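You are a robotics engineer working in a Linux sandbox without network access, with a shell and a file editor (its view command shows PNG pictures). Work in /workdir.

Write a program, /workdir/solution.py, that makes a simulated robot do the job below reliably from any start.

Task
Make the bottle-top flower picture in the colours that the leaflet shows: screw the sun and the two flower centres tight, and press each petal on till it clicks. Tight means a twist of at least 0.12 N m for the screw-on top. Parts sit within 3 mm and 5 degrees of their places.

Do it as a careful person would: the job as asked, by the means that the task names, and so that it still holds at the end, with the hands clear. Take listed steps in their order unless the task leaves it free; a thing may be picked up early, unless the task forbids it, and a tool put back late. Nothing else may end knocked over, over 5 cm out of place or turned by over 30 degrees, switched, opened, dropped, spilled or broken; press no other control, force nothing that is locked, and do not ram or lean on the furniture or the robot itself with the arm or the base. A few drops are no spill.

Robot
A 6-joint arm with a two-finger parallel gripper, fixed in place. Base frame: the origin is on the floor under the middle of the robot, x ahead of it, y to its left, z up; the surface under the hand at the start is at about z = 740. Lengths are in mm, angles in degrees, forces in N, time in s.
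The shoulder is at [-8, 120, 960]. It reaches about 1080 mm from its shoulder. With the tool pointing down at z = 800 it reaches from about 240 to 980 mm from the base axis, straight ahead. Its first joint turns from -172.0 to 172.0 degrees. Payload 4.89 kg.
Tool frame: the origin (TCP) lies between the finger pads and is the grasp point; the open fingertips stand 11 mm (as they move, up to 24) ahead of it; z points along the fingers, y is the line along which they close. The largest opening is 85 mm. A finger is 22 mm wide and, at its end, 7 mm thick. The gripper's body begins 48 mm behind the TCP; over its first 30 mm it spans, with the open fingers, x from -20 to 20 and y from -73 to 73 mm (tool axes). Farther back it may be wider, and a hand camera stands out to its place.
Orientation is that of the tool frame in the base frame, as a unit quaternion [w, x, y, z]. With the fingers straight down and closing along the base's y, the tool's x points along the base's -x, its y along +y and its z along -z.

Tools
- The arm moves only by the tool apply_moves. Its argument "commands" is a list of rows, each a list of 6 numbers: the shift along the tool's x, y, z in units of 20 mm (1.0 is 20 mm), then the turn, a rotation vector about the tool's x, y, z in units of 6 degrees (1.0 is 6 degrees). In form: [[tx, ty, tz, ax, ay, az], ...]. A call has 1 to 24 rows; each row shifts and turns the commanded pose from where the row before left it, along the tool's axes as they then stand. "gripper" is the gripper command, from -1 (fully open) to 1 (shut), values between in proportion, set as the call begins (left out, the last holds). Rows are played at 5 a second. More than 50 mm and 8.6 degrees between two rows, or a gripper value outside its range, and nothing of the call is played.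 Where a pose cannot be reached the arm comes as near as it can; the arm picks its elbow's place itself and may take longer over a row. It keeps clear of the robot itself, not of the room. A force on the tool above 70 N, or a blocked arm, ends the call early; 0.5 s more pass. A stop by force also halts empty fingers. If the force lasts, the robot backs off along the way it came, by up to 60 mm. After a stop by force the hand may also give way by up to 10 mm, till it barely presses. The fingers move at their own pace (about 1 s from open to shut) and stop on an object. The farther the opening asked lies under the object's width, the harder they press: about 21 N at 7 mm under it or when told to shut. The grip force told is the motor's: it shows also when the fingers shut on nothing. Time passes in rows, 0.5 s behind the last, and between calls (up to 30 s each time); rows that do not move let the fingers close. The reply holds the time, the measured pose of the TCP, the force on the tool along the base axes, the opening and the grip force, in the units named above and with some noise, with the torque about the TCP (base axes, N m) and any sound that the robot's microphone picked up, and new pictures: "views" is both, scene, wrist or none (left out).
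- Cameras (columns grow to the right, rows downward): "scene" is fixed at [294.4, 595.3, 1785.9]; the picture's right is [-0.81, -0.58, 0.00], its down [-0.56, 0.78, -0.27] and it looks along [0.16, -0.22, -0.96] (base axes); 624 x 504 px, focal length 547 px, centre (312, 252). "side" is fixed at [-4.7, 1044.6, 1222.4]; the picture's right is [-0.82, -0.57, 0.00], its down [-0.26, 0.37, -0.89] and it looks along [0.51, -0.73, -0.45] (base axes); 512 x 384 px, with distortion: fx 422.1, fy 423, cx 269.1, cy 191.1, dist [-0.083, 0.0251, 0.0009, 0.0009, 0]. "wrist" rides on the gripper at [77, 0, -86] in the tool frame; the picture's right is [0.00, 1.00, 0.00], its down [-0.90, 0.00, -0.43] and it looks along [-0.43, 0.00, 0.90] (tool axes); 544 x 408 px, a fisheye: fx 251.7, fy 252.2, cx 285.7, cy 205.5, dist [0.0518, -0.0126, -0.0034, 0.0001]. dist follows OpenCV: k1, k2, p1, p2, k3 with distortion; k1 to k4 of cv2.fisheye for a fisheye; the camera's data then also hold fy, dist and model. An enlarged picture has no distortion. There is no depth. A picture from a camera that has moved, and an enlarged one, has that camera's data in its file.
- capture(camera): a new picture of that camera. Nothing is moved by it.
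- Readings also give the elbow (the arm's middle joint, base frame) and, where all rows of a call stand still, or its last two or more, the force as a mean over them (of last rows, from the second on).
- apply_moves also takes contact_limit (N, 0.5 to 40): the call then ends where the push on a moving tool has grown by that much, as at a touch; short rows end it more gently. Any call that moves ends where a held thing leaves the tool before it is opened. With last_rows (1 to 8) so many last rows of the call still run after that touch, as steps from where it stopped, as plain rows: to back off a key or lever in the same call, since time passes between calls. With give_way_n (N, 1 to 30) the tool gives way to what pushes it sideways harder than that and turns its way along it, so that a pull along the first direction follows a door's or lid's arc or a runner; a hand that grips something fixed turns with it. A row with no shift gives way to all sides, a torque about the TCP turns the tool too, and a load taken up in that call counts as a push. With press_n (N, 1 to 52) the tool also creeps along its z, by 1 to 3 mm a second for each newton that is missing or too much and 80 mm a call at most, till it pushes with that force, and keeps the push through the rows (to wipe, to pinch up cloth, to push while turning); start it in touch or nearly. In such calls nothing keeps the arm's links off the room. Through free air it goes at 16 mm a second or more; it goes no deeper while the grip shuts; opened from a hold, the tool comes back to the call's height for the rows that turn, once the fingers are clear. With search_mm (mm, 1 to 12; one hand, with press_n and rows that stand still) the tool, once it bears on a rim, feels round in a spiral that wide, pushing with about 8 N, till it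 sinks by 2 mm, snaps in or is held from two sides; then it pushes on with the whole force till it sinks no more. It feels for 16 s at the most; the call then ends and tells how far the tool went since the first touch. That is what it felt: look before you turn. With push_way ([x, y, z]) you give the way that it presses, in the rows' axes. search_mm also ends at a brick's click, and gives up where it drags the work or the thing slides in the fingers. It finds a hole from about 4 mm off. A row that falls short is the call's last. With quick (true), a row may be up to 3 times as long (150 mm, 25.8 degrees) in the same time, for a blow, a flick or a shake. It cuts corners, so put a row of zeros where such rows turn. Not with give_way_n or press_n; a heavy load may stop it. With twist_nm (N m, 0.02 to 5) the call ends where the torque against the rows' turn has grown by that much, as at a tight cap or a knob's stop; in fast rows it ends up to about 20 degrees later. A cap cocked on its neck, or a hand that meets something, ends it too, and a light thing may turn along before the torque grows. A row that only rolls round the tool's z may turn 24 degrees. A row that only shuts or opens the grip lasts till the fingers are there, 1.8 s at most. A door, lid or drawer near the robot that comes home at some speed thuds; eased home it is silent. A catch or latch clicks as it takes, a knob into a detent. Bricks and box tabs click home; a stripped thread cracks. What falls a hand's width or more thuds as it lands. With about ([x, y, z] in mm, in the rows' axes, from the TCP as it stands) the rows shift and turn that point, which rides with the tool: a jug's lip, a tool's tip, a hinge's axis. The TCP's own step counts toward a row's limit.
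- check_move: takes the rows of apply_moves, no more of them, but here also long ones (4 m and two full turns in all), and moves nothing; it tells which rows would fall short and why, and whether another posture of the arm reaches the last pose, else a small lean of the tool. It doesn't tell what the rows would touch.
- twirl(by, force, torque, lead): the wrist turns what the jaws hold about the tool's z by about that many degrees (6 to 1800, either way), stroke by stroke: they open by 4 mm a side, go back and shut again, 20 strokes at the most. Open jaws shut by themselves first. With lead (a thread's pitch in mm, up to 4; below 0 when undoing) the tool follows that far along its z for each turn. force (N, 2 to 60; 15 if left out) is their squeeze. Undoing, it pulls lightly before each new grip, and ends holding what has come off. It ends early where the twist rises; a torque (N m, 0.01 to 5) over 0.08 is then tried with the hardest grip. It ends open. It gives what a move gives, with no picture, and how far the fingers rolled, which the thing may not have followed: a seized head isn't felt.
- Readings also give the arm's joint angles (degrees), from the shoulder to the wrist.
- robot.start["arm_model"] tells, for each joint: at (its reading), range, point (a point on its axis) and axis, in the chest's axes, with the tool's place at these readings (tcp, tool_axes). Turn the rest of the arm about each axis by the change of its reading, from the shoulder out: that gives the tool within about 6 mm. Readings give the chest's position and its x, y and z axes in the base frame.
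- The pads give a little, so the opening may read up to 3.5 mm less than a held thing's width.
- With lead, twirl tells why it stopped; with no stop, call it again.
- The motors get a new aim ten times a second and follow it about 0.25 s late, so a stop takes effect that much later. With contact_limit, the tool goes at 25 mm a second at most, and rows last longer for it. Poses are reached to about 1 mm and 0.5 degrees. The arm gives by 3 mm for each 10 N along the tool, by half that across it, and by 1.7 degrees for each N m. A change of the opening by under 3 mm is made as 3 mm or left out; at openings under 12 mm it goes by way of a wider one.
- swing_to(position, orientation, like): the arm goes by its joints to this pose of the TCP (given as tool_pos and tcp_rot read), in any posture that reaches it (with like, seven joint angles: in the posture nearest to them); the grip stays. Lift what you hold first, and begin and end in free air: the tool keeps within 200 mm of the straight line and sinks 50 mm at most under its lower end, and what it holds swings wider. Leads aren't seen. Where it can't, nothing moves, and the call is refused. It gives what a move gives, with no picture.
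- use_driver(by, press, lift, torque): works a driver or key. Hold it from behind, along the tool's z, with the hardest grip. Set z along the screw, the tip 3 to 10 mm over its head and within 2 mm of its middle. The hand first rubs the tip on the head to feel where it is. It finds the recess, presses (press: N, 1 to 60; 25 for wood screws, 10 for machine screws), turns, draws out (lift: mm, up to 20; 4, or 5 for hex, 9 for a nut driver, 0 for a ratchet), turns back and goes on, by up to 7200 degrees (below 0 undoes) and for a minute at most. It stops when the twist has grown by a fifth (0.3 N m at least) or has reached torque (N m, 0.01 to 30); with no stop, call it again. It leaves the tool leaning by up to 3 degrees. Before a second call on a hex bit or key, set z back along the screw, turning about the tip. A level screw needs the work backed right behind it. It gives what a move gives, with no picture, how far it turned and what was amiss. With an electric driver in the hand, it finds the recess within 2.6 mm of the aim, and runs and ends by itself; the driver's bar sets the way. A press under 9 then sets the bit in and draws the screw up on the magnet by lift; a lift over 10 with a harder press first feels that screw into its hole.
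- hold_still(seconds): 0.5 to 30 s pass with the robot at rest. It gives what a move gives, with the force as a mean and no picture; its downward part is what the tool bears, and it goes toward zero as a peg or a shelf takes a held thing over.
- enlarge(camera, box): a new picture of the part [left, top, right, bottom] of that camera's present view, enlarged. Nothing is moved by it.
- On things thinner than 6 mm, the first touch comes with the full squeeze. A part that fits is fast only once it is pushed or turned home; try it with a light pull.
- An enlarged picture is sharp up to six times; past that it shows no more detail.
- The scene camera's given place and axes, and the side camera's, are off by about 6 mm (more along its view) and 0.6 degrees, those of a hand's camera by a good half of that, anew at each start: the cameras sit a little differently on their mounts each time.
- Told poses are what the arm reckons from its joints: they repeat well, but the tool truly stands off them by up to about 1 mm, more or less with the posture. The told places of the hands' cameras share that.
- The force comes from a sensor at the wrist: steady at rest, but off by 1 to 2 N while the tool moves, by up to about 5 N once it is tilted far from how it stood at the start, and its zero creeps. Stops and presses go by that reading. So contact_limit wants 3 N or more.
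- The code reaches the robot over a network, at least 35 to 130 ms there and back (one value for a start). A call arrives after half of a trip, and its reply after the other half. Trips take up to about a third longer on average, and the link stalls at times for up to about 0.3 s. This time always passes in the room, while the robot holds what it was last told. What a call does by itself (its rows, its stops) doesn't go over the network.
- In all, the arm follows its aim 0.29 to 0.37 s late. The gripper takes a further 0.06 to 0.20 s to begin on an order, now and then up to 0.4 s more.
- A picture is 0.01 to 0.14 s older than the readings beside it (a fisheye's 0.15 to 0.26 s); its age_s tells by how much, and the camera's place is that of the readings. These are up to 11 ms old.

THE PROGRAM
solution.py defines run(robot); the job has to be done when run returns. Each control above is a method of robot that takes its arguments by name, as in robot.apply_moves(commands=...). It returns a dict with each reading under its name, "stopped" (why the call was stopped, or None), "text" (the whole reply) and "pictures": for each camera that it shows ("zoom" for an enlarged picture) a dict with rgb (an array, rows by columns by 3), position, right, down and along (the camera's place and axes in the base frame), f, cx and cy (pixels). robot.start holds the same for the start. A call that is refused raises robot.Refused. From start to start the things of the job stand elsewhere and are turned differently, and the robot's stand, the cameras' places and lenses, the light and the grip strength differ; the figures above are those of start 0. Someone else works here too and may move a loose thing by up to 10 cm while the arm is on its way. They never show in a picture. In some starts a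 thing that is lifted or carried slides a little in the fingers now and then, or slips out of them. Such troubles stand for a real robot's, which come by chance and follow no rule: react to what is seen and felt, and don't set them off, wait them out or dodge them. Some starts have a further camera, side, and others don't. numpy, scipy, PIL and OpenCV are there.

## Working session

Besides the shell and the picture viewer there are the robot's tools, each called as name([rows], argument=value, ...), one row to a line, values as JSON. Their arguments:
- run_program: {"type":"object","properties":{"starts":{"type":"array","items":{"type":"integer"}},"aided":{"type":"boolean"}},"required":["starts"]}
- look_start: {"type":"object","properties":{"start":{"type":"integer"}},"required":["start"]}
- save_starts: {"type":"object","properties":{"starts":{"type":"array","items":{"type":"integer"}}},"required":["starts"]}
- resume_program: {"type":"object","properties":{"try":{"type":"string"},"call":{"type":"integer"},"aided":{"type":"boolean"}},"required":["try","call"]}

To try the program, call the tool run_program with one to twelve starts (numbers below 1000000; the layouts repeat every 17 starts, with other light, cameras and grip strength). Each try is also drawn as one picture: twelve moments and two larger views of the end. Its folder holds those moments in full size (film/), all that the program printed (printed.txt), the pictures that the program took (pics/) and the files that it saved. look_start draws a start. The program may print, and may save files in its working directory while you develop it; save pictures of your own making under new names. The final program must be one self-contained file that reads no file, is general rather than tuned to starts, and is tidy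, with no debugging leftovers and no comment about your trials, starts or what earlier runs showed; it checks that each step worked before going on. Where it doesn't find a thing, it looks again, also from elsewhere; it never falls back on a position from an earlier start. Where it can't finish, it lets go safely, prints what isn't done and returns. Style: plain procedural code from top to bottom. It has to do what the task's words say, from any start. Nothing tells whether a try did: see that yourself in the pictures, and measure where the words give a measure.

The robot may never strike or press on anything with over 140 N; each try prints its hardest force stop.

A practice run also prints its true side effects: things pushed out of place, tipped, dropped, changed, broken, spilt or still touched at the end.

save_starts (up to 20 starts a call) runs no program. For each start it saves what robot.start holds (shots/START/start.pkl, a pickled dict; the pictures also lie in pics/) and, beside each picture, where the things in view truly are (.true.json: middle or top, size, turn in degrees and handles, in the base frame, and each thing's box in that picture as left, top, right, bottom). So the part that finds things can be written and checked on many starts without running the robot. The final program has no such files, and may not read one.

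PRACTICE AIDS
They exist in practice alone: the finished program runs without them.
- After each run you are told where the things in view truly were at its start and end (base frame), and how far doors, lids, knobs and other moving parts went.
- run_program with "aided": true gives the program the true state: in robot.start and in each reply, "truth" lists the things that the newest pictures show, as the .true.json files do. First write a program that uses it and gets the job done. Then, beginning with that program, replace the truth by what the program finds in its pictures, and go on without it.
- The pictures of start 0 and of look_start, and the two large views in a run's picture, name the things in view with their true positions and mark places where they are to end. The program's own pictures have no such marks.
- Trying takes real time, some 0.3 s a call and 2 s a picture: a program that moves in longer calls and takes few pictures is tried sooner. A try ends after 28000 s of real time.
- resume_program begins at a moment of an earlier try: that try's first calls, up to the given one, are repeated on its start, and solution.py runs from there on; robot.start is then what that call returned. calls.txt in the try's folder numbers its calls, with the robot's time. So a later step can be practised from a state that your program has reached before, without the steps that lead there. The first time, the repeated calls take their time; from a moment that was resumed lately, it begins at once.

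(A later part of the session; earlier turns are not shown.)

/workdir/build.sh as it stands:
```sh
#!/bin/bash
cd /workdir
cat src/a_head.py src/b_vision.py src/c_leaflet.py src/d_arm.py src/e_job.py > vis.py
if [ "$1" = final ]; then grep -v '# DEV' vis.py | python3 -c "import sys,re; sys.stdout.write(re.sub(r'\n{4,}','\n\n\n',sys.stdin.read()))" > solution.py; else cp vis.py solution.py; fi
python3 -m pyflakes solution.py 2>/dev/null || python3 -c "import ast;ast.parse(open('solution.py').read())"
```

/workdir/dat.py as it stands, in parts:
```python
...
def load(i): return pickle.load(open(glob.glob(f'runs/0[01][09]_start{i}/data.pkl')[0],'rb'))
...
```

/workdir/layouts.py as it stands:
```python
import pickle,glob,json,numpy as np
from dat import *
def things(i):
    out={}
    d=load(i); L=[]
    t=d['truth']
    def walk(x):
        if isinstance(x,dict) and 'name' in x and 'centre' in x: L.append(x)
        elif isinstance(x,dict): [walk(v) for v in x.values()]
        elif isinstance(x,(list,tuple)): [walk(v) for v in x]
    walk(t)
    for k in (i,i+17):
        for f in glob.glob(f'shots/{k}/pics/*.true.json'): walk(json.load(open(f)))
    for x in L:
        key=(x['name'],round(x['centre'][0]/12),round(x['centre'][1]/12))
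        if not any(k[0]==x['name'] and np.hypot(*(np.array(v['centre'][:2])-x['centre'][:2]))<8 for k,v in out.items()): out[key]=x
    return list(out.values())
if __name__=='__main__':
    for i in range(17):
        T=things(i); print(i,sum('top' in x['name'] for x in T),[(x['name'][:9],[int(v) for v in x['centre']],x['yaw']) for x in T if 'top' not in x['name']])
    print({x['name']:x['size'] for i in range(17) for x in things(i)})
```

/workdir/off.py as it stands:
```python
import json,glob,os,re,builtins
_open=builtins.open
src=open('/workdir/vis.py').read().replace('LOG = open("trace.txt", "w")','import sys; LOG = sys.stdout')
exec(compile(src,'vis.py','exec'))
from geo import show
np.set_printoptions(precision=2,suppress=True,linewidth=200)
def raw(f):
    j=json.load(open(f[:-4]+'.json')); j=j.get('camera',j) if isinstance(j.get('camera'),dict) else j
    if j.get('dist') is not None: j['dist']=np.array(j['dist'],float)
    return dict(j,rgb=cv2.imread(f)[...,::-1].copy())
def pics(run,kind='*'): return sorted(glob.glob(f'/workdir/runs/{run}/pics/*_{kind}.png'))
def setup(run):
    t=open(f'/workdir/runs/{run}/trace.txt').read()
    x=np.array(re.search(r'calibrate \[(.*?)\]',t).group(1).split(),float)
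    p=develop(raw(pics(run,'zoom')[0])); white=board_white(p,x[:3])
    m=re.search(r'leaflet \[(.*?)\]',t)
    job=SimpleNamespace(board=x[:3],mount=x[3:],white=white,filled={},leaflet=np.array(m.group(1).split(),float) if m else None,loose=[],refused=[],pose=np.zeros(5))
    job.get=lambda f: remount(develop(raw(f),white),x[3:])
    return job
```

```bash
cd /workdir && cat src/e_job.py
```

```text
# ---------------------------------------------------------------- getting to know the table

def find_board(job):
    """Find the board with the fixed camera, or else by looking round with the hand camera."""
    spots = [SHOULDER[:2] + far * heading(angle) for far in (520.0, 720.0) for angle in (0, 35, 70, -35, -70)]
    for spot in [None] + spots:
        pose = None if spot is None else lookout(job, spot, bearing(spot - SHOULDER[:2]), 1100.0)
        if pose is not None:
            travel(job, pose)
        frame, count = max((match_board(view(job), job.filled) for view in (scene_view, wide_view)),
                           key=lambda match: match[1])
        if count >= 7:
            job.board = frame
            return
    raise Setback("the board is nowhere to be seen")


def overview(job):
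    """Look down on the board and its surroundings. Returns the picture."""
    pose = lookout(job, from_frame(job.board, (-70.0, 0.0)), job.board[2])
    if pose is not None:
        travel(job, pose)
    pic = wide_view(job)
    frame, count = match_board(pic, job.filled, job.board)
    if count < 7:
        find_board(job)
        raise Setback("the board isn't where it was")
    job.board = frame
    spot_tops(job, pic)
    return pic


def flower_view(job, flower, yaw):
    """The pose from which a flower is seen beside what the fingers hold."""
    return np.array([*(from_frame(job.board, FLOWERS[flower]) + 45.0 * heading(yaw)), VIEW_Z, yaw, 0.0])


def calibrate(job):
    """Measure how the hand camera truly sits, from pictures of the pegs."""
    travel(job, [*from_frame(job.board, (20.0, 28.0)), 920.0, job.board[2], 0.0], gripper=jaws(85.0))
    pic = close_up(job, disc(from_frame(job.board, FLOWERS.mean(0)), 135.0, BOARD_Z))
    frame, count = match_board(pic, job.filled, job.board)
    if count < 7:
        raise Setback("the board isn't where it was")
    job.board, job.white = frame, board_white(pic, frame)
    pics = [develop(pic, job.white)]
    for flower, yaw in ((0, 70.0), (1, -70.0), (1, 0.0)):
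        travel(job, flower_view(job, flower, job.board[2] + yaw))
        pics.append(close_up(job, disc(from_frame(job.board, FLOWERS[flower]), 68.0, BOARD_Z)))
    fit, shares = fit_outlines(
        lambda x: [s for pic in pics for s in board_solids(remount(pic, x[3:]), x[:3], job.filled)],
        [*frame, 0, 0, 0, 0, 0, 0], np.array([20, 20, 5, 3, 3, 6, 0.4, 0.4, 0.4]), (8.0, 5.0, 2.5, 1.0, 1.0))
    fitting = (shares.reshape(len(pics), -1) > 0.55).sum(1)
    trace(job, "calibrate", fit, fitting)  # DEV
    if fitting.min() < 4:
        raise Setback("the pictures of the pegs don't agree")
    job.board, job.mount = fit[:3], fit[3:]


def find_leaflet(job):
    """Find where the leaflet stands, and note the loose tops that are in view."""
    for shift in ((70.0, 0.0), (110.0, 120.0), (110.0, -120.0), (-30.0, 0.0)):
        pose = lookout(job, from_frame(job.board, shift), job.board[2])
        if pose is None:
            continue
        travel(job, pose, gripper=jaws(0.0))
        pic = wide_view(job)
        spot_tops(job, pic)
        job.leaflet = locate_leaflet(pic, job.board)
        trace(job, "leaflet", job.leaflet)  # DEV
        if job.leaflet is not None:
            return
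    raise Setback("the leaflet is nowhere to be seen")


def read_colours(job):
    """Read the finished picture on the leaflet."""
    for up, left in ((60.0, -130.0), (60.0, 0.0), (60.0, 130.0), (180.0, -100.0), (180.0, 100.0)):
        travel(job, [*from_frame(job.leaflet, (-95.0, left)), 825.0 + up, job.leaflet[2], -48.0], gripper=jaws(85.0))
        pic = close_up(job, on_leaflet(job.leaflet, np.array([up, left]) + 105.0 * RING))
        job.colours = read_leaflet(pic, job.leaflet)
        if job.colours:
            print("The leaflet shows:", ", ".join(job.colours))
            return
    raise Setback("the leaflet can't be read")


def prepare(job):
    if job.board is None:
        find_board(job)
    overview(job)
    if not job.mount.any():
        calibrate(job)
    find_leaflet(job)
    read_colours(job)


# ---------------------------------------------------------------- finding and taking tops

def on_board(job, spot, margin=0.0):
    return (np.abs(to_frame(job.board, spot)) < BOARD_HALF + margin).all(-1)


def loose_tops(job, pic, colour, place, least=0.55):
    """Feet of the things in a picture that look like loose tops of a colour."""
    profile = top_profile(place)
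    feet = [np.array([*spot, TABLE_Z]) for spot in find_blobs(pic, colour, profile, TABLE_Z, least)
            if not on_board(job, spot, -5.0)
            and has_colour(colour_at(pic, project(pic, disc(spot, 30.0, TABLE_Z))), "table", 0.1).mean() > 0.2]
    fixed = from_frame(job.board, PLACES[list(job.filled)])
    feet += [np.array([*spot, BOARD_Z]) for spot in find_blobs(pic, colour, profile, BOARD_Z, least)
             if on_board(job, spot) and (np.linalg.norm(fixed - spot, axis=1) > 14.0).all()]
    return [foot for foot in feet if np.linalg.norm(pic["position"] - foot) < 2.6 * (pic["position"] - foot)[2]]


def forget(job, colour, spot):
    job.loose = [(c, foot) for c, foot in job.loose if c != colour or np.linalg.norm(foot[:2] - spot[:2]) > 28.0]


def remember(job, colour, foot):
    forget(job, colour, foot)
    job.loose.append((colour, foot))


def spot_tops(job, pic, board_too=True):
    """Note the loose tops in a picture."""
    for colour in TOP_COLOURS:
        for place in (0, NECKS):
            for foot in loose_tops(job, pic, colour, place):
                if board_too or foot[2] == TABLE_Z:
                    remember(job, colour, foot)


def spot_fallen(job, place):
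    """Look closely for a top that has fallen on the board or beside it, where its colour may not stand out."""
    colour = job.colours[place]
    for foot in loose_tops(job, overview(job), colour, place, 0.3):
        remember(job, colour, foot)
    pic = close_up(job, disc(job.board[:2], 215.0, BOARD_Z))
    spots = from_frame(job.board, list(itertools.product(range(-130, 131, 2), range(-190, 191, 2))))
    known = [*from_frame(job.board, PLACES[list(job.filled)]), *(foot[:2] for c, foot in job.refused if c == colour)]
    for spot in known:
        spots = spots[np.linalg.norm(spots - spot, axis=1) > 9.0]
    rims = [project(pic, at_height(spots[:, None] + (TOP_RADIUS[place] + side) * NORMALS[::2], BOARD_Z + 14.0))
            for side in (-3.0, 2.0)]
    score = edge_score(pic, *rims, colour)
    trace(job, "fallen", colour, spots[score.argmax()], score.max())  # DEV
    if score.max() > 0.4:
        spot = spots[score.argmax()]
        remember(job, colour, np.array([*spot, BOARD_Z]))


def search_top(job, place):
    """Roughly where a top for a place lies. Looks again, from ever more sides, while none is known."""
    colour = job.colours[place]
    for look in ["here", "board", *SURVEY, "scene", None]:
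        feet = [foot for c, foot in job.loose if c == colour
                and all(c != other or np.linalg.norm(foot - spot) > 15.0 for other, spot in job.refused)]
        if feet:
            return min(feet, key=lambda foot: np.linalg.norm(foot[:2] - job.board[:2]))
        if look == "here":
            spot_tops(job, wide_view(job))
        elif look == "board":
            spot_fallen(job, place)
        elif look == "scene":
            spot_tops(job, scene_view(job), board_too=False)
        elif look:
            spot = from_frame(job.board, look)
            pose = lookout(job, spot, bearing(spot - SHOULDER[:2]))
            if pose is not None:
                travel(job, pose, gripper=jaws(85.0))
                for foot in loose_tops(job, wide_view(job), colour, place, 0.3):
                    remember(job, colour, foot)
    job.refused = []
    raise Setback(f"no loose {colour} top is to be seen")


def measure_top(pic, foot, colour, place, reaches):
    """The foot of a top, from its outline; None if the outline isn't that of a top lying flat."""
    fit, shares = fit_outlines(lambda x: [(pic, solid(top_profile(place), [*x, foot[2]]), colour)],
                               foot[:2], 20.0, reaches)
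    trace(None, "top", colour, fit, fit - foot[:2], shares)  # DEV
    return np.array([*fit, foot[2]]) if shares[0] > 0.75 else None


def board_obstacles(job, spot):
    """Points on the rims of the pegs, necks and fitted tops round a spot of the board."""
    return np.vstack([middle + (TOP_RADIUS[p] if p in job.filled or p < NECKS else PEG_PROFILE[0][0]) * NORMALS
                      for p, middle in enumerate(from_frame(job.board, PLACES)) if np.linalg.norm(middle - spot[:2]) > 4.0])


def table_obstacles(pics, lie, place):
    """Points round a top where no picture shows bare table."""
    spots = lie[:2] + np.vstack([r * RING for r in np.arange(TOP_RADIUS[place] + 1, TOP_RADIUS[place] + 26, 2.0)])
    seen, bare = np.zeros((2, len(spots)), bool)
    for pic in pics:
        pixels = project(pic, at_height(spots, TABLE_Z))
        own = project(pic, lie[:3] + 1.15 * (lying_top(place, lie) - lie[:3]))
        seen |= ((pixels @ NORMALS.T) > (own @ NORMALS.T).max(0)).any(1) & inside(pic, pixels)
        bare |= sample(cv2.medianBlur(has_colour(pic["hsv"], "table", 0.08).astype(np.uint8), 13), pixels) > 0
    return spots[seen & ~bare]


def open_round(job, place):
    set_jaws(job, 2 * (TOP_RADIUS[place] + PLAY))
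    job.held = None


def shut_on(job, place, middle, pitch, square=False):
    """Shut the fingers on a top. It is upright when the tool has that pitch."""
    set_jaws(job, 0.0)
    if abs(job.width - 2 * TOP_RADIUS[place]) > 3.5:
        set_jaws(job, max(job.width, 2 * TOP_RADIUS[place]) + 2 * PLAY)
        raise Setback(f"the fingers missed the {job.colours[place]} top")
    job.held = SimpleNamespace(place=place, middle=(middle - job.position) @ job.rotation, pitch=pitch, square=square)


def take_upright(job, place, pic, foot):
    """Pick up a top that stands on the table."""
    colour, half = job.colours[place], np.array([0.0, 0.0, TOP_HEIGHT[place] / 2])
    grip = plan_grip(job, foot, place, table_obstacles([pic], np.r_[foot + half, 0.0, 0.0], place))
    trace(job, "grip", grip, clearance(job, grip[None]))  # DEV
    travel(job, backed_off(grip, APPROACH))
    if feel_to(job, backed_off(grip, 24.0)):
        raise Setback("something is in the fingers' way")
    near = measure_top(close_up(job, disc(foot[:2], 32.0, foot[2] + 6.0)), foot, colour, place, (3.0, 1.5, 1.0))
    if near is None:
        raise Setback(f"the {colour} top has been moved")
    grip[:3] += near - foot + job.pose[:3] - job.position
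    if feel_to(job, grip) and np.linalg.norm(job.position - grip[:3]) > 2.5:
        raise Setback("something is in the fingers' way")
    shut_on(job, place, near + half, grip[4], square=grip[4] == 0)
    withdraw(job, APPROACH)


def measure_lie(job, place, foot):
    """Look at a top from several sides. Returns its middle, the axis towards its face, and what lies round it."""
    poses, sights = viewpoints(job, foot + [0.0, 0.0, 10.0])
    marks = -0.008 * np.abs(poses[:, 4]) - 0.0005 * np.abs(wrap(poses[:, 3] - job.pose[3]))
    apart, pics = np.ones(len(poses)), []
    for _ in range(3):
        best = np.argmax(marks + apart)
        travel(job, poses[best], gripper=jaws(60.0))
        pics.append(close_up(job, disc(foot[:2], 55.0, foot[2] + 10.0)))
        apart = np.minimum(apart, np.linalg.norm(sights - sights[best], axis=1))
    lie = fit_lie(pics, foot, job.colours[place], place)
    dump(job, "lie", pics, foot, place)  # DEV
    if lie is None:
        raise Setback(f"no {job.colours[place]} top lies where one seemed to be")
    middle, axis = lie[:3], turn([*lie[3:], 0.0])[:, 2]
    poses, sights = viewpoints(job, middle)
    best = np.argmax(np.minimum(np.abs(sights @ axis), 0.85) - 0.003 * np.abs(poses[:, 4])
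                     - 0.0002 * np.abs(wrap(poses[:, 3] - job.pose[3])))
    travel(job, poses[best])
    axis *= np.sign(sights[best] @ axis)
    pic = close_up(job, disc(middle[:2], 40.0, middle[2]))
    dump(job, "end", [pic], (middle, axis), place)  # DEV
    if looks_hollow(pic, middle, axis, place):
        axis = -axis
    return middle, axis, board_obstacles(job, middle) if on_board(job, middle[:2]) else table_obstacles(pics, lie, place)


def lift_off(job, place):
    """Lift the held top a little, and unscrew it if its thread has caught. Returns whether it came."""
    if not feel_to(job, job.pose + [0.0, 0.0, 12.0, 0.0, 0.0], 3.0):
        return True
    if place < NECKS and not job.held.pitch:
        note(job, job.robot.twirl(by=-900, force=15, lead=-LEAD))
        take_over(job)
        return True
    open_round(job, place)
    withdraw(job, 50.0)
    return False


def take_fallen(job, place, foot):
    """Pick up a top that lies on the board, aslant, on its side or upside down."""
    middle, axis, obstacles = measure_lie(job, place, foot)
    job.refused.pop()
    floor = BOARD_Z if on_board(job, middle[:2]) else TABLE_Z
    remember(job, job.colours[place], np.array([*middle[:2], floor]))
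    grip, pitch = plan_righting(job, middle, axis, place, obstacles, floor)
    trace(job, "righting", middle, axis, grip, pitch)  # DEV
    travel(job, backed_off(grip, APPROACH), gripper=jaws(2 * (TOP_RADIUS[place] + PLAY)))
    grip[:3] += job.pose[:3] - job.position
    if feel_to(job, grip, 3.0):
        withdraw(job, 0.5)
    shut_on(job, place, middle, pitch)
    forget(job, job.colours[place], middle)
    if not lift_off(job, place):
        raise Setback("the fallen top is stuck")
    withdraw(job, 60.0)


def take_top(job, place):
    """Pick up a top for a place."""
    colour = job.colours[place]
    rough = search_top(job, place)
    forget(job, colour, rough)
    job.refused.append((colour, rough))
    travel(job, backed_off(plan_grip(job, rough, place, []), APPROACH), gripper=jaws(2 * (TOP_RADIUS[place] + PLAY)))
    pic = close_up(job, disc(rough[:2], 62.0, rough[2]))
    feet = sorted(loose_tops(job, pic, colour, place, 0.3), key=lambda foot: np.linalg.norm(foot - rough))
    if rough[2] == BOARD_Z:
        return take_fallen(job, place, rough)
    if not feet:
        raise Setback(f"no {colour} top lies where one seemed to be")
    foot = measure_top(pic, feet[0], colour, place, (5.0, 2.5, 1.0))
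    up = np.array([0.0, 0.0, 1.0])
    if foot is None or foot[2] == BOARD_Z or looks_hollow(pic, foot + up * TOP_HEIGHT[place] / 2, up, place):
        return take_fallen(job, place, feet[0])
    job.refused.pop()
    job.loose.append((colour, rough))
    forget(job, colour, foot)
    return take_upright(job, place, pic, foot)


def free_spots(job):
    """Bare spots of the table near the board where the hand can work upright."""
    grid = from_frame(job.board, list(itertools.product(range(-260, 61, 20), range(-300, 301, 20))))
    grid = grid[~on_board(job, grid, 45.0)]
    poses = np.c_[grid, np.full(len(grid), TABLE_Z + 27.0), bearing((grid - SHOULDER[:2]).T), np.zeros(len(grid))]
    grid = grid[(clearance(job, poses) > 25.0) & (np.linalg.norm(grid - SHOULDER[:2], axis=1) < 820.0)]
    for view in (wide_view, scene_view, overview):
        pic = view(job)
        patches = at_height(grid[:, None] + np.vstack([r * NORMALS for r in range(5, 61, 8)]), TABLE_Z)
        spots = grid[has_colour(colour_at(pic, project(pic, patches)), "table", 0.1).mean(1) > 0.98]
        if len(spots):
            return spots
    raise Setback("no bare spot on the table")


def put_down(job):
    """Set the held top down on a bare spot of the table, to take it afresh."""
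    held = job.held
    poses = np.array([[*spot, TABLE_Z, yaw, held.pitch] for spot in free_spots(job) for yaw in range(0, 360, 15)])
    feet = poses[:, :3].copy()
    poses[:, :3] += [0.0, 0.0, TOP_HEIGHT[held.place] / 2] - rotation_of(poses) @ held.middle
    room = np.min([clearance(job, near) for near in (poses, backed_off(poses, APPROACH), poses + ABOVE)], axis=0)
    best = np.argmax(np.minimum(room, 20.0) - 0.02 * np.linalg.norm(poses[:, :2] - job.position[:2], axis=1)
                     - 0.03 * np.abs(wrap(poses[:, 3] - job.pose[3])))
    trace(job, "put down", poses[best], room[best])  # DEV
    travel(job, poses[best] + ABOVE)
    feel_to(job, job.pose - 1.1 * ABOVE, 3.0)
    open_round(job, held.place)
    remember(job, job.colours[held.place], feet[best])
    withdraw(job, APPROACH)


# ---------------------------------------------------------------- fitting tops

def refit_board(job, pic):
    """Bring the board's frame up to date from a close picture of a flower. Returns whether that worked."""
    for start in (job.board, None):
        if start is None:
            start, count = match_board(pic, job.filled, job.board)
            if count < 4 or board_shift(start, job.board) > 25.0:
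                return False
        fit, shares = fit_outlines(lambda x: board_solids(pic, x, job.filled), start, np.array([10.0, 10.0, 1.0]),
                                   (4.0, 2.0, 1.0))
        trace(job, "board", fit - job.board, np.round(shares, 1))  # DEV
        if np.sum(shares > 0.55) >= 4:
            job.board = fit
            return True
    return False


def measure_hold(job, pic):
    """Where the held top's foot is in the tool's frame; None if it has slid in the fingers."""
    place, middle = job.held.place, job.held.middle
    axes, depth = job.rotation @ np.diag([1.0, -1.0, -1.0]), middle[2] + TOP_HEIGHT[place] / 2
    fit, shares = fit_outlines(
        lambda x: [(pic, solid(top_profile(place), job.position + job.rotation @ [*x, depth], axes), job.colours[place])],
        [middle[0], 0.0], np.array([3.0, 0.5]), (2.5, 1.2, 0.8))
    trace(job, "hold", middle, fit, shares)  # DEV
    return np.array([*fit, depth]) if shares[0] > 0.5 and abs(fit[0] - middle[0]) < 1.6 else None


def seat_top(job, place):
    """Lower the held top onto its peg or neck. Returns the height of its lower rim there."""
    foot = np.array([*from_frame(job.board, PLACES[place]), SEAT_Z[place]])
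    yaw = plan_grip(job, foot, place, board_obstacles(job, foot), UPRIGHT)[3]
    flower = np.linalg.norm(FLOWERS - PLACES[place], axis=1).argmin()
    travel(job, flower_view(job, flower, yaw))
    pic = close_up(job, np.vstack([disc(from_frame(job.board, FLOWERS[flower]), 64.0, BOARD_Z),
                                   disc(job.position[:2], 26.0, job.position[2] - 12.0)]))
    hold = measure_hold(job, pic)
    if hold is None:
        raise Setback("the top has slid in the fingers")
    if not refit_board(job, pic):
        overview(job)
        raise Setback("the board has been moved")
    pose = np.array([0.0, 0.0, 0.0, job.pose[3], 0.0])
    pose[:3] = [*from_frame(job.board, PLACES[place]), BOARD_Z + 24.0] - rotation_of(pose) @ hold
    travel(job, pose)
    pose[:2] += from_frame(job.board, PLACES[place]) - (job.position + job.rotation @ hold)[:2]
    pose[2] -= 27.0
    feel_to(job, pose, 4.0)
    rim = (job.position + job.rotation @ hold)[2]
    trace(job, "rim", rim, (job.position + job.rotation @ hold)[:2] - from_frame(job.board, PLACES[place]))  # DEV
    if rim > BOARD_Z + (10.0 if place < NECKS else 3.5):
        note(job, job.robot.apply_moves(commands=[STILL] * 2, press_n=8, search_mm=3))
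        trace(job, "search", job.position)  # DEV
        note(job, job.robot.apply_moves(commands=[STILL] * 3, press_n=1))
        take_over(job)
        rim = (job.position + job.rotation @ hold)[2]
        trace(job, "rim again", rim, (job.position + job.rotation @ hold)[:2] - from_frame(job.board, PLACES[place]))  # DEV
    return rim


def touch_top(job, place):
    """Let go of a seated top and rest the shut fingertips on it. Returns the height of its face."""
    spot = from_frame(job.board, PLACES[place])
    open_round(job, place)
    withdraw(job, BOARD_Z + 52.0 - job.position[2])
    set_jaws(job, 0.0)
    feel_to(job, np.array([*spot, BOARD_Z + 30.0, job.pose[3], 0.0]))
    return job.position[2] - FINGER_LENGTH


def take_back(job, place, face):
    """Take a top off its place again. Returns whether it came off under a light pull."""
    foot = face - TOP_HEIGHT[place]
    open_round(job, place)
    feel_to(job, np.array([*job.pose[:2], foot + TIP_RISE[place] + FINGER_LENGTH, *job.pose[3:]]))
    shut_on(job, place, np.array([*job.position[:2], (foot + face) / 2]), 0.0)
    return lift_off(job, place)


def screw_on(job, place):
    """Screw the held top onto its neck till it is tight."""
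    rim = seat_top(job, place)
    if not BOARD_Z + 3.5 < rim < BOARD_Z + 10.0:
        raise Setback("the top didn't go onto its neck")
    note(job, job.robot.apply_moves(commands=[STILL] * 3, press_n=3))
    for _ in range(2):
        reply = job.robot.twirl(by=900, force=15, torque=TIGHT, lead=LEAD)
        note(job, reply)
        take_over(job)
        tight = "torque" in str(reply["stopped"])
        if tight:
            break
    face = touch_top(job, place)
    trace(job, "face", face)  # DEV
    withdraw(job, 40.0)
    if fault("screw"): tight = False  # DEV
    if not tight or face > SEAT_Z[place] + TOP_HEIGHT[place] + 2.2:
        take_back(job, place, face)
        raise Setback("the top didn't screw down")


def press_on(job, place):
    """Put the held petal on its peg and press it till it clicks."""
    job.snapped = False
    if seat_top(job, place) > BOARD_Z + 4.0:
        raise Setback("the petal didn't go onto its peg")
    face = touch_top(job, place)
    trace(job, "face", face)  # DEV
    weak = fault("weak")  # DEV
    for force in (22, 32, 42, 52):
        if weak: break  # DEV
        note(job, job.robot.apply_moves(commands=[STILL] * 6, press_n=force))
        if job.snapped:
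            break
    note(job, job.robot.apply_moves(commands=[STILL] * 5, press_n=1))
    take_over(job)
    withdraw(job, 40.0)
    if fault("deaf"): job.snapped = False  # DEV
    if not job.snapped and take_back(job, place, face):
        raise Setback("the petal didn't click")


def fill_place(job, place):
    for _ in range(6):
        take_top(job, place)
        if job.held.square:
            break
        put_down(job)
    else:
        raise Setback("the top won't stand upright")
    (screw_on if place < NECKS else press_on)(job, place)
    job.filled[place] = job.colours[place]


def check_picture(job):
    """Step back from the board, and strike off the places that don't show their colour."""
    overview(job)
    pic = close_up(job, disc(from_frame(job.board, FLOWERS.mean(0)), 190.0, BOARD_Z))
    for place, colour in list(job.filled.items()):
        face = disc(from_frame(job.board, PLACES[place]), 6.0, SEAT_Z[place] + TOP_HEIGHT[place])
        trace(job, "check", place, has_colour(colour_at(pic, project(pic, face)), colour).mean())  # DEV
        if has_colour(colour_at(pic, project(pic, face)), colour).mean() < 0.3:
            del job.filled[place]


# ---------------------------------------------------------------- the job

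def recover(job):
    """After a setback: get the hand into free air, and empty."""
    lost = None
    if job.held:
        set_jaws(job, 0.0)
        if job.width < EMPTY:
            lost, job.held = job.held, None
    if job.position[2] < VIEW_Z - 10.0:
        withdraw(job, min(APPROACH, VIEW_Z - job.position[2]))
    if lost:
        spot_fallen(job, lost.place)
    if job.held:
        put_down(job)


def persist(job, step, tries, *arguments):
    """Do a step, and begin it anew after each setback. Returns whether it got done."""
    for _ in range(tries):
        try:
            if job.troubled:
                recover(job)
            job.troubled = False
            step(job, *arguments)
            return True
        except (Setback, job.robot.Refused) as trouble:
            job.troubled = True
            print("Setback:", trouble)
            trace(job, "SETBACK", trouble, job.pose)  # DEV
    return False


def run(robot):
    job = SimpleNamespace(robot=robot, board=None, leaflet=None, colours=None, white=None, mount=np.zeros(6),
                          filled={}, loose=[], refused=[], held=None, snapped=False, troubled=False)
    note(job, robot.start)
    take_over(job)
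    lens = develop(robot.start["pictures"]["wrist"])
    job.lens = dict(lens, position=(lens["position"] - job.position) @ job.rotation,
                    axes=job.rotation.T @ lens["axes"])
    if not persist(job, prepare, 4):
        print("Not done: no top is fitted.")
        return
    for _ in range(2):
        for place in range(len(PLACES)):
            if place not in job.filled:
                trace(job, "== place", place)  # DEV
                persist(job, fill_place, 10, place)
        persist(job, check_picture, 4)
        if len(job.filled) == len(PLACES):
            print("Done: all tops are fitted.")
            return
    for place, colour in enumerate(job.colours):
        if place not in job.filled:
            print(f"Not done: the {colour} top of {PLACE_NAMES[place]}.")
```

```bash
cd /workdir && cat src/b_vision.py src/c_leaflet.py
```

```text
# ---------------------------------------------------------------- geometry and cameras

def turn(vector):
    return Rotation.from_rotvec(vector, degrees=True).as_matrix()


def heading(angle):
    return np.array([np.cos(np.radians(angle)), np.sin(np.radians(angle))])


def bearing(vector):
    return np.degrees(np.arctan2(vector[1], vector[0]))


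def wrap(angle):
    return (angle + 180.0) % 360.0 - 180.0


def from_frame(frame, points):
    """Points of a plane frame (x, y, angle) in base coordinates."""
    c, s = heading(frame[2])
    return np.asarray(points) @ np.array([[c, s], [-s, c]]) + frame[:2]


def to_frame(frame, points):
    c, s = heading(frame[2])
    return (np.asarray(points) - frame[:2]) @ np.array([[c, -s], [s, c]])


def at_height(points, z):
    points = np.asarray(points, float)
    return np.concatenate([points, np.broadcast_to(z, points.shape[:-1])[..., None]], -1)


def project(pic, points):
    q = (np.asarray(points, float) - pic["position"]) @ pic["axes"]
    x, y, z, d = q[..., 0], q[..., 1], q[..., 2], pic.get("dist")
    if pic.get("model") == "fisheye":
        r = np.hypot(x, y) + 1e-9
        t = np.arctan2(r, z)
        scale = t * np.polyval([d[3], d[2], d[1], d[0], 1.0], t * t) / r
        a, b = x * scale, y * scale
    else:
        a, b = x / np.maximum(z, 1e-3), y / np.maximum(z, 1e-3)
        if d is not None:
            r2 = np.minimum(a * a + b * b, 2.0)
            k = np.polyval([d[4], d[1], d[0], 1.0], r2)
            a, b = (a * k + 2 * d[2] * a * b + d[3] * (r2 + 2 * a * a),
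                    b * k + 2 * d[3] * a * b + d[2] * (r2 + 2 * b * b))
    return np.stack([pic["f"] * a + pic["cx"], pic.get("fy", pic["f"]) * b + pic["cy"]], -1) - 0.5


def on_plane(pic, pixels, z):
    """Where the rays through some pixels meet the level plane at height z."""
    lens = np.array([[pic["f"], 0, pic["cx"]], [0, pic.get("fy", pic["f"]), pic["cy"]], [0, 0, 1.0]])
    undo = cv2.fisheye.undistortPoints if pic.get("model") == "fisheye" else cv2.undistortPoints
    flat = undo(np.asarray(pixels, float).reshape(-1, 1, 2) + 0.5, lens, pic.get("dist"))[:, 0]
    rays = at_height(flat, 1.0) @ pic["axes"].T
    return (pic["position"] + rays * (z - pic["position"][2]) / np.minimum(rays[:, 2:], -1e-3))[:, :2]


def remount(pic, offset):
    """The picture with its camera shifted and turned along its own axes."""
    return dict(pic, position=pic["position"] + pic["axes"] @ offset[:3], axes=pic["axes"] @ turn(offset[3:6]))


def sample(image, pixels):
    grid = np.clip(pixels, -10, 5000).astype(np.float32).reshape(-1, pixels.shape[-2], 2)
    values = cv2.remap(image, grid[..., 0], grid[..., 1], cv2.INTER_LINEAR)
    return values.reshape(pixels.shape[:-1] + image.shape[2:])


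def inside(pic, pixels, margin=2.0):
    height, width = pic["rgb"].shape[:2]
    return ((pixels >= margin) & (pixels <= np.array([width, height]) - 1 - margin)).all(-1)


# ---------------------------------------------------------------- colours and round things

def guess_white(rgb):
    """The colour of the bright, nearly grey parts of a picture."""
    pixels = cv2.blur(rgb, (3, 3)).reshape(-1, 3).astype(float)
    greys = pixels[(np.ptp(pixels, axis=1) < 0.25 * pixels.max(1)) & (pixels.max(1) < 250)]
    if len(greys) < 500:
        return np.full(3, 200.0)
    return np.median(greys[greys.sum(1) >= np.percentile(greys.sum(1), 70)], axis=0)


def develop(raw, white=None):
    """Add the camera's axes and white-balanced colour planes to a picture."""
    white = guess_white(raw["rgb"]) if white is None else white
    rgb = cv2.GaussianBlur((raw["rgb"] / white).astype(np.float32), (0, 0), 0.8)
    logs = 1.5 * np.log(rgb + 0.35)
    shade = logs.mean(2, keepdims=True)
    u, _, v = np.linalg.svd(np.array([raw["right"], raw["down"], raw["along"]], float).T)
    return dict(raw, position=np.array(raw["position"], float), axes=u @ v,
                hsv=cv2.cvtColor(rgb, cv2.COLOR_RGB2HSV), tones=np.dstack([logs - shade, shade]))


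def has_colour(hsv, colour, darkest=0.2):
    low, high, palest, deepest = COLOURS[colour]
    return (((hsv[..., 0] - low) % 360 <= high - low) & (hsv[..., 1] >= palest) & (hsv[..., 1] <= deepest)
            & (hsv[..., 2] > darkest))


def colour_at(pic, pixels):
    """Hue, saturation and value at the nearest pixels; black outside the picture."""
    height, width = pic["rgb"].shape[:2]
    index = np.clip(np.round(pixels), 0, [width - 1, height - 1]).astype(int)
    return pic["hsv"][index[..., 1], index[..., 0]] * inside(pic, pixels, 0)[..., None]


RING = np.array([heading(a) for a in np.arange(0, 360, 4.0)])
NORMALS = np.array([heading(a) for a in np.arange(0, 360, 7.5)])


def top_profile(place):
    radius, height = TOP_RADIUS[place], TOP_HEIGHT[place]
    return [(radius - 0.1, 0.0), (radius - 0.3, height - 1.6), (radius - 1.2, height)]


def solid(profile, foot, rotation=np.eye(3)):
    """Points on the rims of a round solid that stands on the point foot."""
    return np.vstack([at_height(r * RING, h) for r, h in profile]) @ rotation.T + foot


def lying_top(place, lie):
    """Points on the rims of a top; its lie is its middle and the level rotation vector that tips it over."""
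    rotation = turn([*lie[3:], 0.0])
    return solid(top_profile(place), lie[:3] - rotation[:, 2] * TOP_HEIGHT[place] / 2, rotation)


def find_blobs(pic, colour, profile, z, least=0.55):
    """Places of patches that have the colour and about the size of a solid standing at height z."""
    mask = has_colour(pic["hsv"], colour, 0.55 if colour == "white" else 0.2).astype(np.uint8)
    mask = cv2.morphologyEx(mask, cv2.MORPH_OPEN, np.ones((3, 3), np.uint8))
    found = []
    for contour in cv2.findContours(mask, cv2.RETR_LIST, cv2.CHAIN_APPROX_NONE)[0]:
        if len(contour) < 14 or cv2.contourArea(contour, oriented=True) > 0:
            continue
        hull = cv2.convexHull(contour)
        flat = on_plane(pic, hull[:, 0], z + profile[-1][1] / 2)
        middle, reach = cv2.minEnclosingCircle(flat.astype(np.float32))
        if not 0.6 * profile[0][0] < reach < 2.2 * profile[0][0]:
            continue
        outline = project(pic, solid(profile, [*middle, z])).astype(np.float32)
        expected = cv2.contourArea(cv2.convexHull(outline))
        area = cv2.contourArea(contour) + 0.5 * len(contour)
        if least * expected < area < 1.4 * expected:
            found.append(np.array(middle))
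    return found


def find_edges(pic, points, colour, reach):
    """Look for the outline of a coloured solid within reach (mm) of where its points project.

    Returns the outermost point, the edge's distance and whether it was seen, for each of NORMALS.
    """
    pixels = project(pic, points)
    outermost = (pixels @ NORMALS.T).argmax(0)
    width = max(reach * pic["f"] / np.linalg.norm(points.mean(0) - pic["position"]), 3.0)
    steps = np.arange(-width - 1.5, width + 1.51, 0.5)
    lines = pixels[outermost, None] + steps[None, :, None] * NORMALS[:, None]
    across = NORMALS[:, None, ::-1] * [-1, 1]
    tones = np.mean([sample(pic["tones"], lines + k * across) for k in (-1.5, 0, 1.5)], axis=0)
    change = (tones[:, 4:] - tones[:, :-4]) * [1, 1, 1, 0.8 if colour == "white" else 0.6]
    strength = np.linalg.norm(change, axis=2)
    before, peak, after = strength[:, :-2], strength[:, 1:-1], strength[:, 2:]
    own = np.any([has_colour(colour_at(pic, lines[:, 3:-3] - k * NORMALS[:, None]), colour, 0.1)
                  for k in (2, 4, 7)], axis=0)
    score = peak * (own & (peak >= before) & (peak >= after)) * np.exp(-0.5 * (steps[3:-3] / width) ** 2)
    place = steps[3:-3] + 0.25 * (after - before) / np.maximum(2 * peak - before - after, 1e-6)
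    best = np.arange(len(NORMALS)), score.argmax(1)
    seen = (score[best] > 0.025) & inside(pic, lines[:, 0]) & inside(pic, lines[:, -1])
    return outermost, (pixels[outermost] * NORMALS).sum(1) + np.where(seen, place[best], 0.0), seen


def fit_outlines(model, start, spread, reaches=(3.0, 1.5, 1.0)):
    """Fit a model's parameters to the outlines in its pictures.

    model(parameters) lists (picture, points, colour), and spread is how far each parameter may
    be from its start. Returns the parameters and, for each solid, the share of its outline that fits.
    """
    def misfits(x, edges):
        return [((project(pic, points[index]) * NORMALS).sum(1) - distance)
                * np.linalg.norm(points[0] - pic["position"]) / pic["f"]
                for (pic, points, _), (index, distance, _) in zip(model(x), edges)]

    def residuals(x, edges, scale):
        kept = np.concatenate([m[seen] for m, (_, _, seen) in zip(misfits(x, edges), edges)]) / scale
        return np.r_[np.sign(kept) * np.sqrt(np.log1p(kept ** 2)), 3.0 * (x - start) / spread]

    x = start = np.array(start, float)
    for reach in reaches:
        edges = [find_edges(pic, points, colour, reach) for pic, points, colour in model(x)]
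        x = least_squares(residuals, x, args=(edges, 0.3 * reach), max_nfev=12).x
    return x, np.array([np.mean(seen & (np.abs(m) < 0.7)) for m, (_, _, seen) in zip(misfits(x, edges), edges)])


def edge_score(pic, inner, outer, colour):
    """How well rows of pixel pairs straddle the outline of a coloured thing, from 0 to 1."""
    contrast = np.linalg.norm(sample(pic["tones"], inner) - sample(pic["tones"], outer), axis=-1)
    return (has_colour(colour_at(pic, inner), colour, 0.1) * inside(pic, outer) * contrast / (contrast + 0.1)).mean(-1)


def fit_lie(pics, foot, colour, place):
    """How a top lies near a rough place, from pictures from several sides; None if no top is there."""
    middles = foot + np.array(list(itertools.product(range(-16, 17, 2), range(-16, 17, 2), np.arange(6, 25, 2.5))))
    centre, normals = middles.mean(0), NORMALS[::2]
    tips = [tilt * heading(angle) for tilt, step in ((0, 360), (20, 45), (43, 30), (66, 24), (90, 24))
            for angle in range(0, 360, step)]
    guesses = []
    for tip in tips:
        score = 0.0
        for pic in pics:
            pixels = project(pic, lying_top(place, np.r_[centre, tip])) - project(pic, centre)
            outlines = project(pic, middles)[:, None] + pixels[(pixels @ normals.T).argmax(0)]
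            step = 2.0 * normals * pic["f"] / np.linalg.norm(centre - pic["position"])
            score = score + edge_score(pic, outlines - step, outlines + step, colour)
        guesses.append((score.max(), *middles[score.argmax()], *tip))
    fits = [fit_outlines(lambda x: [(pic, lying_top(place, x), colour) for pic in pics], guess[1:],
                         np.array([10.0, 10.0, 10.0, 60.0, 60.0])) for guess in sorted(guesses)[-6:]]
    lie, shares = max(fits, key=lambda fit: fit[1].sum())
    trace(None, "lie", colour, lie, shares, lie[:3] - foot)  # DEV
    return lie if shares.mean() > 0.6 else None


def looks_hollow(pic, middle, axis, place):
    """Whether the end of a top that its axis points to is the open one: dark inside a bright rim."""
    across = np.linalg.svd(axis[None])[2][1:]
    end = middle + axis * TOP_HEIGHT[place] / 2
    radii = TOP_RADIUS[place] - np.arange(0.4, 9.0, 0.4)
    shade = sample(pic["tones"], project(pic, end + radii[:, None, None] * (RING @ across)))[..., 3]
    dip = np.median(shade[:5].max(0) - shade[7:].min(0))
    trace(None, "dip", dip)  # DEV
    return dip > 0.25


# ---------------------------------------------------------------- the board

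def board_features(filled):
    """(place, colour, profile, height) of what stands on the board; filled maps places to colours."""
    return [(p, filled[p], top_profile(p), SEAT_Z[p]) if p in filled else (p, "wood", PEG_PROFILE, BOARD_Z)
            for p in range(len(PLACES)) if p >= NECKS or p in filled]


def board_solids(pic, board, filled):
    spots = from_frame(board, PLACES)
    return [(pic, solid(profile, [*spots[p], z]), colour) for p, colour, profile, z in board_features(filled)]


def match_board(pic, filled, expected=None):
    """The board's frame that explains most pegs and tops in a picture, and how many it explains."""
    features = board_features(filled)
    model = PLACES[[f[0] for f in features]]
    blobs = {colour: (profile, z) for _, colour, profile, z in features}
    blobs = [(colour, spot) for colour, kind in blobs.items() for spot in find_blobs(pic, colour, *kind)]
    if len(blobs) < 3:
        return None, 0
    spots = np.array([spot for _, spot in blobs])
    alike = np.array([[f[1] == colour for colour, _ in blobs] for f in features])
    best, best_score = (None, 0), 0.0
    for (a, i), (b, j) in itertools.combinations(np.argwhere(alike), 2):
        length = np.linalg.norm(model[b] - model[a])
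        if a == b or abs(np.linalg.norm(spots[j] - spots[i]) - length) > 5.0:
            continue
        frame = np.array([0, 0, wrap(bearing(spots[j] - spots[i]) - bearing(model[b] - model[a]))])
        frame[:2] = (spots[i] + spots[j]) / 2 - from_frame(frame, (model[a] + model[b]) / 2)
        gaps = np.linalg.norm(from_frame(frame, model)[:, None] - spots, axis=2)
        gaps = np.where(alike, gaps, 99.0).min(1)
        score = np.sum(np.maximum(0, 1 - (gaps / 8.0) ** 2))
        if expected is not None and board_shift(frame, expected) < 12.0:
            score += 0.9
        if score > best_score:
            best, best_score = (frame, int(np.sum(gaps < 6.0))), score
    return best


def board_shift(one, other):
    return np.linalg.norm(from_frame(one, PLACES) - from_frame(other, PLACES), axis=1).max()


def board_white(pic, board):
    """The colour of the board's blank parts."""
    blank = from_frame(board, [(x, y) for x in range(-90, 91, 10) for y in range(-150, 151, 10)])
    pixels = project(pic, at_height(blank, BOARD_Z))
    pixels = pixels[inside(pic, pixels)]
    pixels = pixels[has_colour(colour_at(pic, pixels), "white", 0.6)]
    return np.median(sample(pic["rgb"], pixels), axis=0) if len(pixels) > 40 else guess_white(pic["rgb"])


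# ---------------------------------------------------------------- the leaflet

def on_leaflet(leaflet, points):
    """Base coordinates of points (up, left) of the leaflet's face, from the middle of its lower edge."""
    rise, recede = heading(LEAFLET_LEAN)
    return at_height(from_frame(leaflet, points * [recede, 1.0]), TABLE_Z + points[..., 0] * rise)


def locate_leaflet(pic, board):
    """The leaflet's frame, from the line between its paper and the table; None if that isn't clear."""
    paper = has_colour(pic["hsv"], "white", 0.4).astype(np.float32) - has_colour(pic["hsv"], "table", 0.1)
    rim = np.array([(0.0, y, 1, 0) for y in np.linspace(-195, 195, 14)]
                   + [(up, side * LEAFLET_HALF_WIDTH, 0, -side) for side in (1, -1) for up in range(15, 80, 12)])
    probes = np.array([[rim[:, :2] + sign * gap * rim[:, 2:] for gap in (4.0, 11.0)] for sign in (1, -1)])
    best = np.array([BOARD_HALF[0] + 110.0, 0.0, 0.0])
    for step, span in (((10.0, 14.0, 3.0), (10, 14, 8)), ((2.5, 3.0, 0.6), (4, 5, 4))):
        trials = best + step * np.array(list(itertools.product(*[range(-n, n + 1) for n in span])))
        frames = np.c_[from_frame(board, trials[:, :2]), board[2] + trials[:, 2]]
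        seen = sample(paper, project(pic, [on_leaflet(frame, probes).reshape(-1, 3) for frame in frames]))
        seen = seen.reshape(len(frames), 2, 2, -1)
        contrast = np.minimum(seen[:, 0], -seen[:, 1]).mean(1)
        winner = contrast.sum(1).argmax()
        best = trials[winner]
    lower, left, right = (part.mean() for part in np.split(contrast[winner], [14, 20]))
    return frames[winner] if lower > 0.45 and max(left, right) > 0.45 else None


def read_leaflet(pic, leaflet):
    """The colour of each place in a finished picture on the leaflet; None if none is wholly in view."""
    grid = np.stack(np.meshgrid(np.arange(0, 290, 0.5), np.arange(-210, 210, 0.5), indexing="ij"), -1)
    face = colour_at(pic, project(pic, on_leaflet(leaflet, grid)))
    paper = np.median(np.r_[face[has_colour(face, "white", 0.3), 2], 1.0])
    masks = np.array([has_colour(face, colour, paper * (0.75 if colour == "white" else 0.2))
                      for colour in TOP_COLOURS])
    dots = []
    for mask in masks[np.array(TOP_COLOURS) != "white"].astype(np.uint8):
        _, _, stats, middles = cv2.connectedComponentsWithStats(
            cv2.morphologyEx(mask, cv2.MORPH_OPEN, np.ones((7, 7), np.uint8)))
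        dots += [middle[::-1] for middle, area in zip(middles, stats[:, 4]) if 100 < area < 1100]
    dots = np.array(dots).reshape(-1, 2)
    left, right = NECKS, NECKS + 5
    fits = []
    for a, b in itertools.permutations(dots, 2):
        scale = np.linalg.norm(a - b) / np.linalg.norm(PLACES[left] - PLACES[right])
        angle = wrap(bearing(a - b) - bearing(PLACES[left] - PLACES[right]))
        if not 0.45 < scale < 1.3 or abs(angle) > 15:
            continue
        spots = from_frame([*a, angle], scale * (PLACES - PLACES[left]))
        for _ in range(3):
            gaps = np.linalg.norm(spots[:, None] - dots, axis=2) / scale
            near = gaps.min(1) < 17.0
            terms = at_height(PLACES, 1.0)
            if near.sum() >= 6:
                spots = terms @ np.linalg.lstsq(terms[near], dots[gaps.argmin(1)][near], rcond=None)[0]
        if np.sum(gaps.min(1) < 7.0) >= len(PLACES) - 3:
            fits.append((np.median(gaps.min(1)), scale, spots))
    for _, scale, spots in sorted(fits, key=lambda fit: fit[0]):
        patches = spots[:, None] + scale * np.vstack([r * NORMALS for r in (2.0, 5.0, 8.0)])
        rows, columns = np.clip(patches, 0, np.array(face.shape[:2]) - 1).astype(int).transpose(2, 0, 1)
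        votes = masks[:, rows, columns].mean(2)
        if votes.max(0).min() > 0.6:
            return [TOP_COLOURS[k] for k in votes.argmax(0)]
    return None
```

```bash
cd /workdir && ./build.sh && cat ev_plan.py | head -60; python3 - <<'E'
import pickle,collections,re
d=pickle.load(open('runs/023_start6/checks.pkl','rb'))
print(len(d)); print(d[0][0], d[0][2])
c=collections.Counter(re.sub(r'[-\d.]+','#',x[2]['text'])[:300] for x in d)
for k,v in c.most_common(30): print(v,k)
E
```

```text
from off import *
from layouts import things
import sys
def mkjob(i):
    T=things(i)
    b=[x for x in T if x['name']=='picture board'][0]; l=[x for x in T if 'leaflet' in x['name']][0]
    board=np.array([*b['centre'][:2],b['yaw']+90.]); a=l['yaw']+90.
    leaf=np.array([*(np.array(l['centre'][:2])-96.5*heading(a)),a])
    job=SimpleNamespace(board=board,leaflet=leaf,pose=np.array([*board[:2],835,board[2],0.]),filled={})
    return job,[x for x in T if 'top' in x['name']]
if __name__=='__main__':
  for i in range(17):
    job,tops=mkjob(i)
    for t in tops:
        place=0 if t['size'][0]>35 else 1 if t['name'].startswith('screw') else 3
        foot=np.array([*t['centre'][:2],740.])
        out=[]
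        for P in (np.arange(-60,61,3.),np.arange(-27,61,3.)):
            try:
                g=plan_grip(job,foot,place,[],P); out.append((round(g[3]),round(g[4]),round(clearance(job,g[None])[0])))
            except Setback as e: out.append(None)
        if out[0] is None or out[0][1]!=0 or out[0][2]<8: print(i,foot[:2],'leaf',to_frame(job.leaflet,foot[:2]).round(),out)
1050
[618.18217936 501.33695902 770.          82.61876195  45.        ] {'stopped': None, 'text': 'every row is in reach', 'every row is in reach': '', 'truth': [{'name': 'screw-on top', 'centre': [644.0, 594.0, 747.0], 'size': [30.0, 30.0, 15.0], 'yaw': -170.0, 'tilt': 0, 'foot_top_z': [740.0, 755.0]}, {'name': 'screw-on top', 'centre': [716.0, -12.0, 747.0], 'size': [30.0, 30.0, 15.0], 'yaw': 7.0, 'tilt': 0, 'foot_top_z': [740.0, 755.0]}, {'name': 'screw-on top', 'centre': [414.0, 157.0, 747.0], 'size': [38.0, 38.0, 15.0], 'yaw': 2.0, 'tilt': 0, 'foot_top_z': [740.0, 755.0]}, {'name': 'press-on top', 'centre': [793.0, 513.0, 746.0], 'size': [30.0, 30.0, 12.0], 'yaw': -39.0, 'tilt': 0, 'foot_top_z': [740.0, 752.0]}, {'name': 'press-on top', 'centre': [740.0, -64.0, 746.0], 'size': [30.0, 30.0, 12.0], 'yaw': -113.0, 'tilt': 0, 'foot_top_z': [740.0, 752.0]}, {'name': 'press-on top', 'centre': [500.0, 586.0, 746.0], 'size': [30.0, 30.0, 12.0], 'yaw': 147.0, 'tilt': 0, 'foot_top_z': [740.0, 752.0]}, {'name': 'press-on top', 'centre': [532.0, 506.0, 746.0], 'size': [30.0, 30.0, 12.0], 'yaw': -49.0, 'tilt': 0, 'foot_top_z': [740.0, 752.0]}, {'name': 'press-on top', 'centre': [563.0, -21.0, 746.0], 'size': [30.0, 30.0, 12.0], 'yaw': 46.0, 'tilt': 0, 'foot_top_z': [740.0, 752.0]}, {'name': 'press-on top', 'centre': [428.0, 421.0, 746.0], 'size': [30.0, 30.0, 12.0], 'yaw': 2.0, 'tilt': 0, 'foot_top_z': [740.0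, 752.0]}, {'name': 'press-on top', 'centre': [646.0, -43.0, 746.0], 'size': [30.0, 30.0, 12.0], 'yaw': -162.0, 'tilt': 0, 'foot_top_z': [740.0, 752.0]}, {'name': 'press-on top', 'centre': [452.0, -106.0, 746.0], 'size': [30.0, 30.0, 12.0], 'yaw': -45.0, 'tilt': 0, 'foot_top_z': [740.0, 752.0]}, {'name': 'press-on top', 'centre': [322.0, 520.0, 746.0], 'size': [30.0, 30.0, 12.0], 'yaw': 50.0, 'tilt': 0, 'foot_top_z': [740.0, 752.0]}, {'name': 'press-on top', 'centre': [375.0, 273.0, 746.0], 'size': [30.0, 30.0, 12.0], 'yaw': -96.0, 'tilt': 0, 'foot_top_z': [740.0, 752.0]}, {'name': 'picture board', 'centre': [598.0, 250.0, 757.0], 'size': [340.0, 220.0, 34.0], 'yaw': -90.0, 'tilt': 0, 'foot_top_z': [740.0, 774.0]}, {'name': 'flower picture leaflet', 'centre': [850.0, 248.0, 873.0], 'size': [420.0, 193.0, 265.0], 'yaw': -91.0, 'tilt': 0, 'foot_top_z': [740.0, 1005.0]}]}
1016 every row is in reach
18 would fall short: row # (row #: the arm would meet the robot's body; short by # mm and # degrees; no clear posture reaches the last pose from here; it does with the tool turned by [#, #, #] degrees about the base axes)
5 would fall short: row #, # (row #: the arm would meet the robot's body; short by # mm and # degrees; no clear posture reaches the last pose from here; it does with the tool turned by [#, #, #] degrees about the base axes)
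4 would fall short: row #, # (row #: the arm would meet the robot's body; short by # mm and # degrees; another posture of the arm reaches the last pose)
2 would fall short: row #, #, # (row #: the arm would meet the robot's body; short by # mm and # degrees; no clear posture reaches the last pose from here; it does with the tool turned by [#, #, #] degrees about the base axes)
2 would fall short: row #, #, # (row #: the arm would meet the robot's body; short by # mm and # degrees; no clear posture reaches the last pose from here)
1 would fall short: row # (row #: the arm would meet the robot's body; short by # mm and # degrees; another posture of the arm reaches the last pose)
1 would fall short: row # (row #: the arm would meet the robot's body; short by # mm and # degrees; no clear posture reaches the last pose from here)
1 would fall short: row #, # (row #: the arm would meet the robot's body; short by # mm and # degrees; no clear posture reaches the last pose from here)
```

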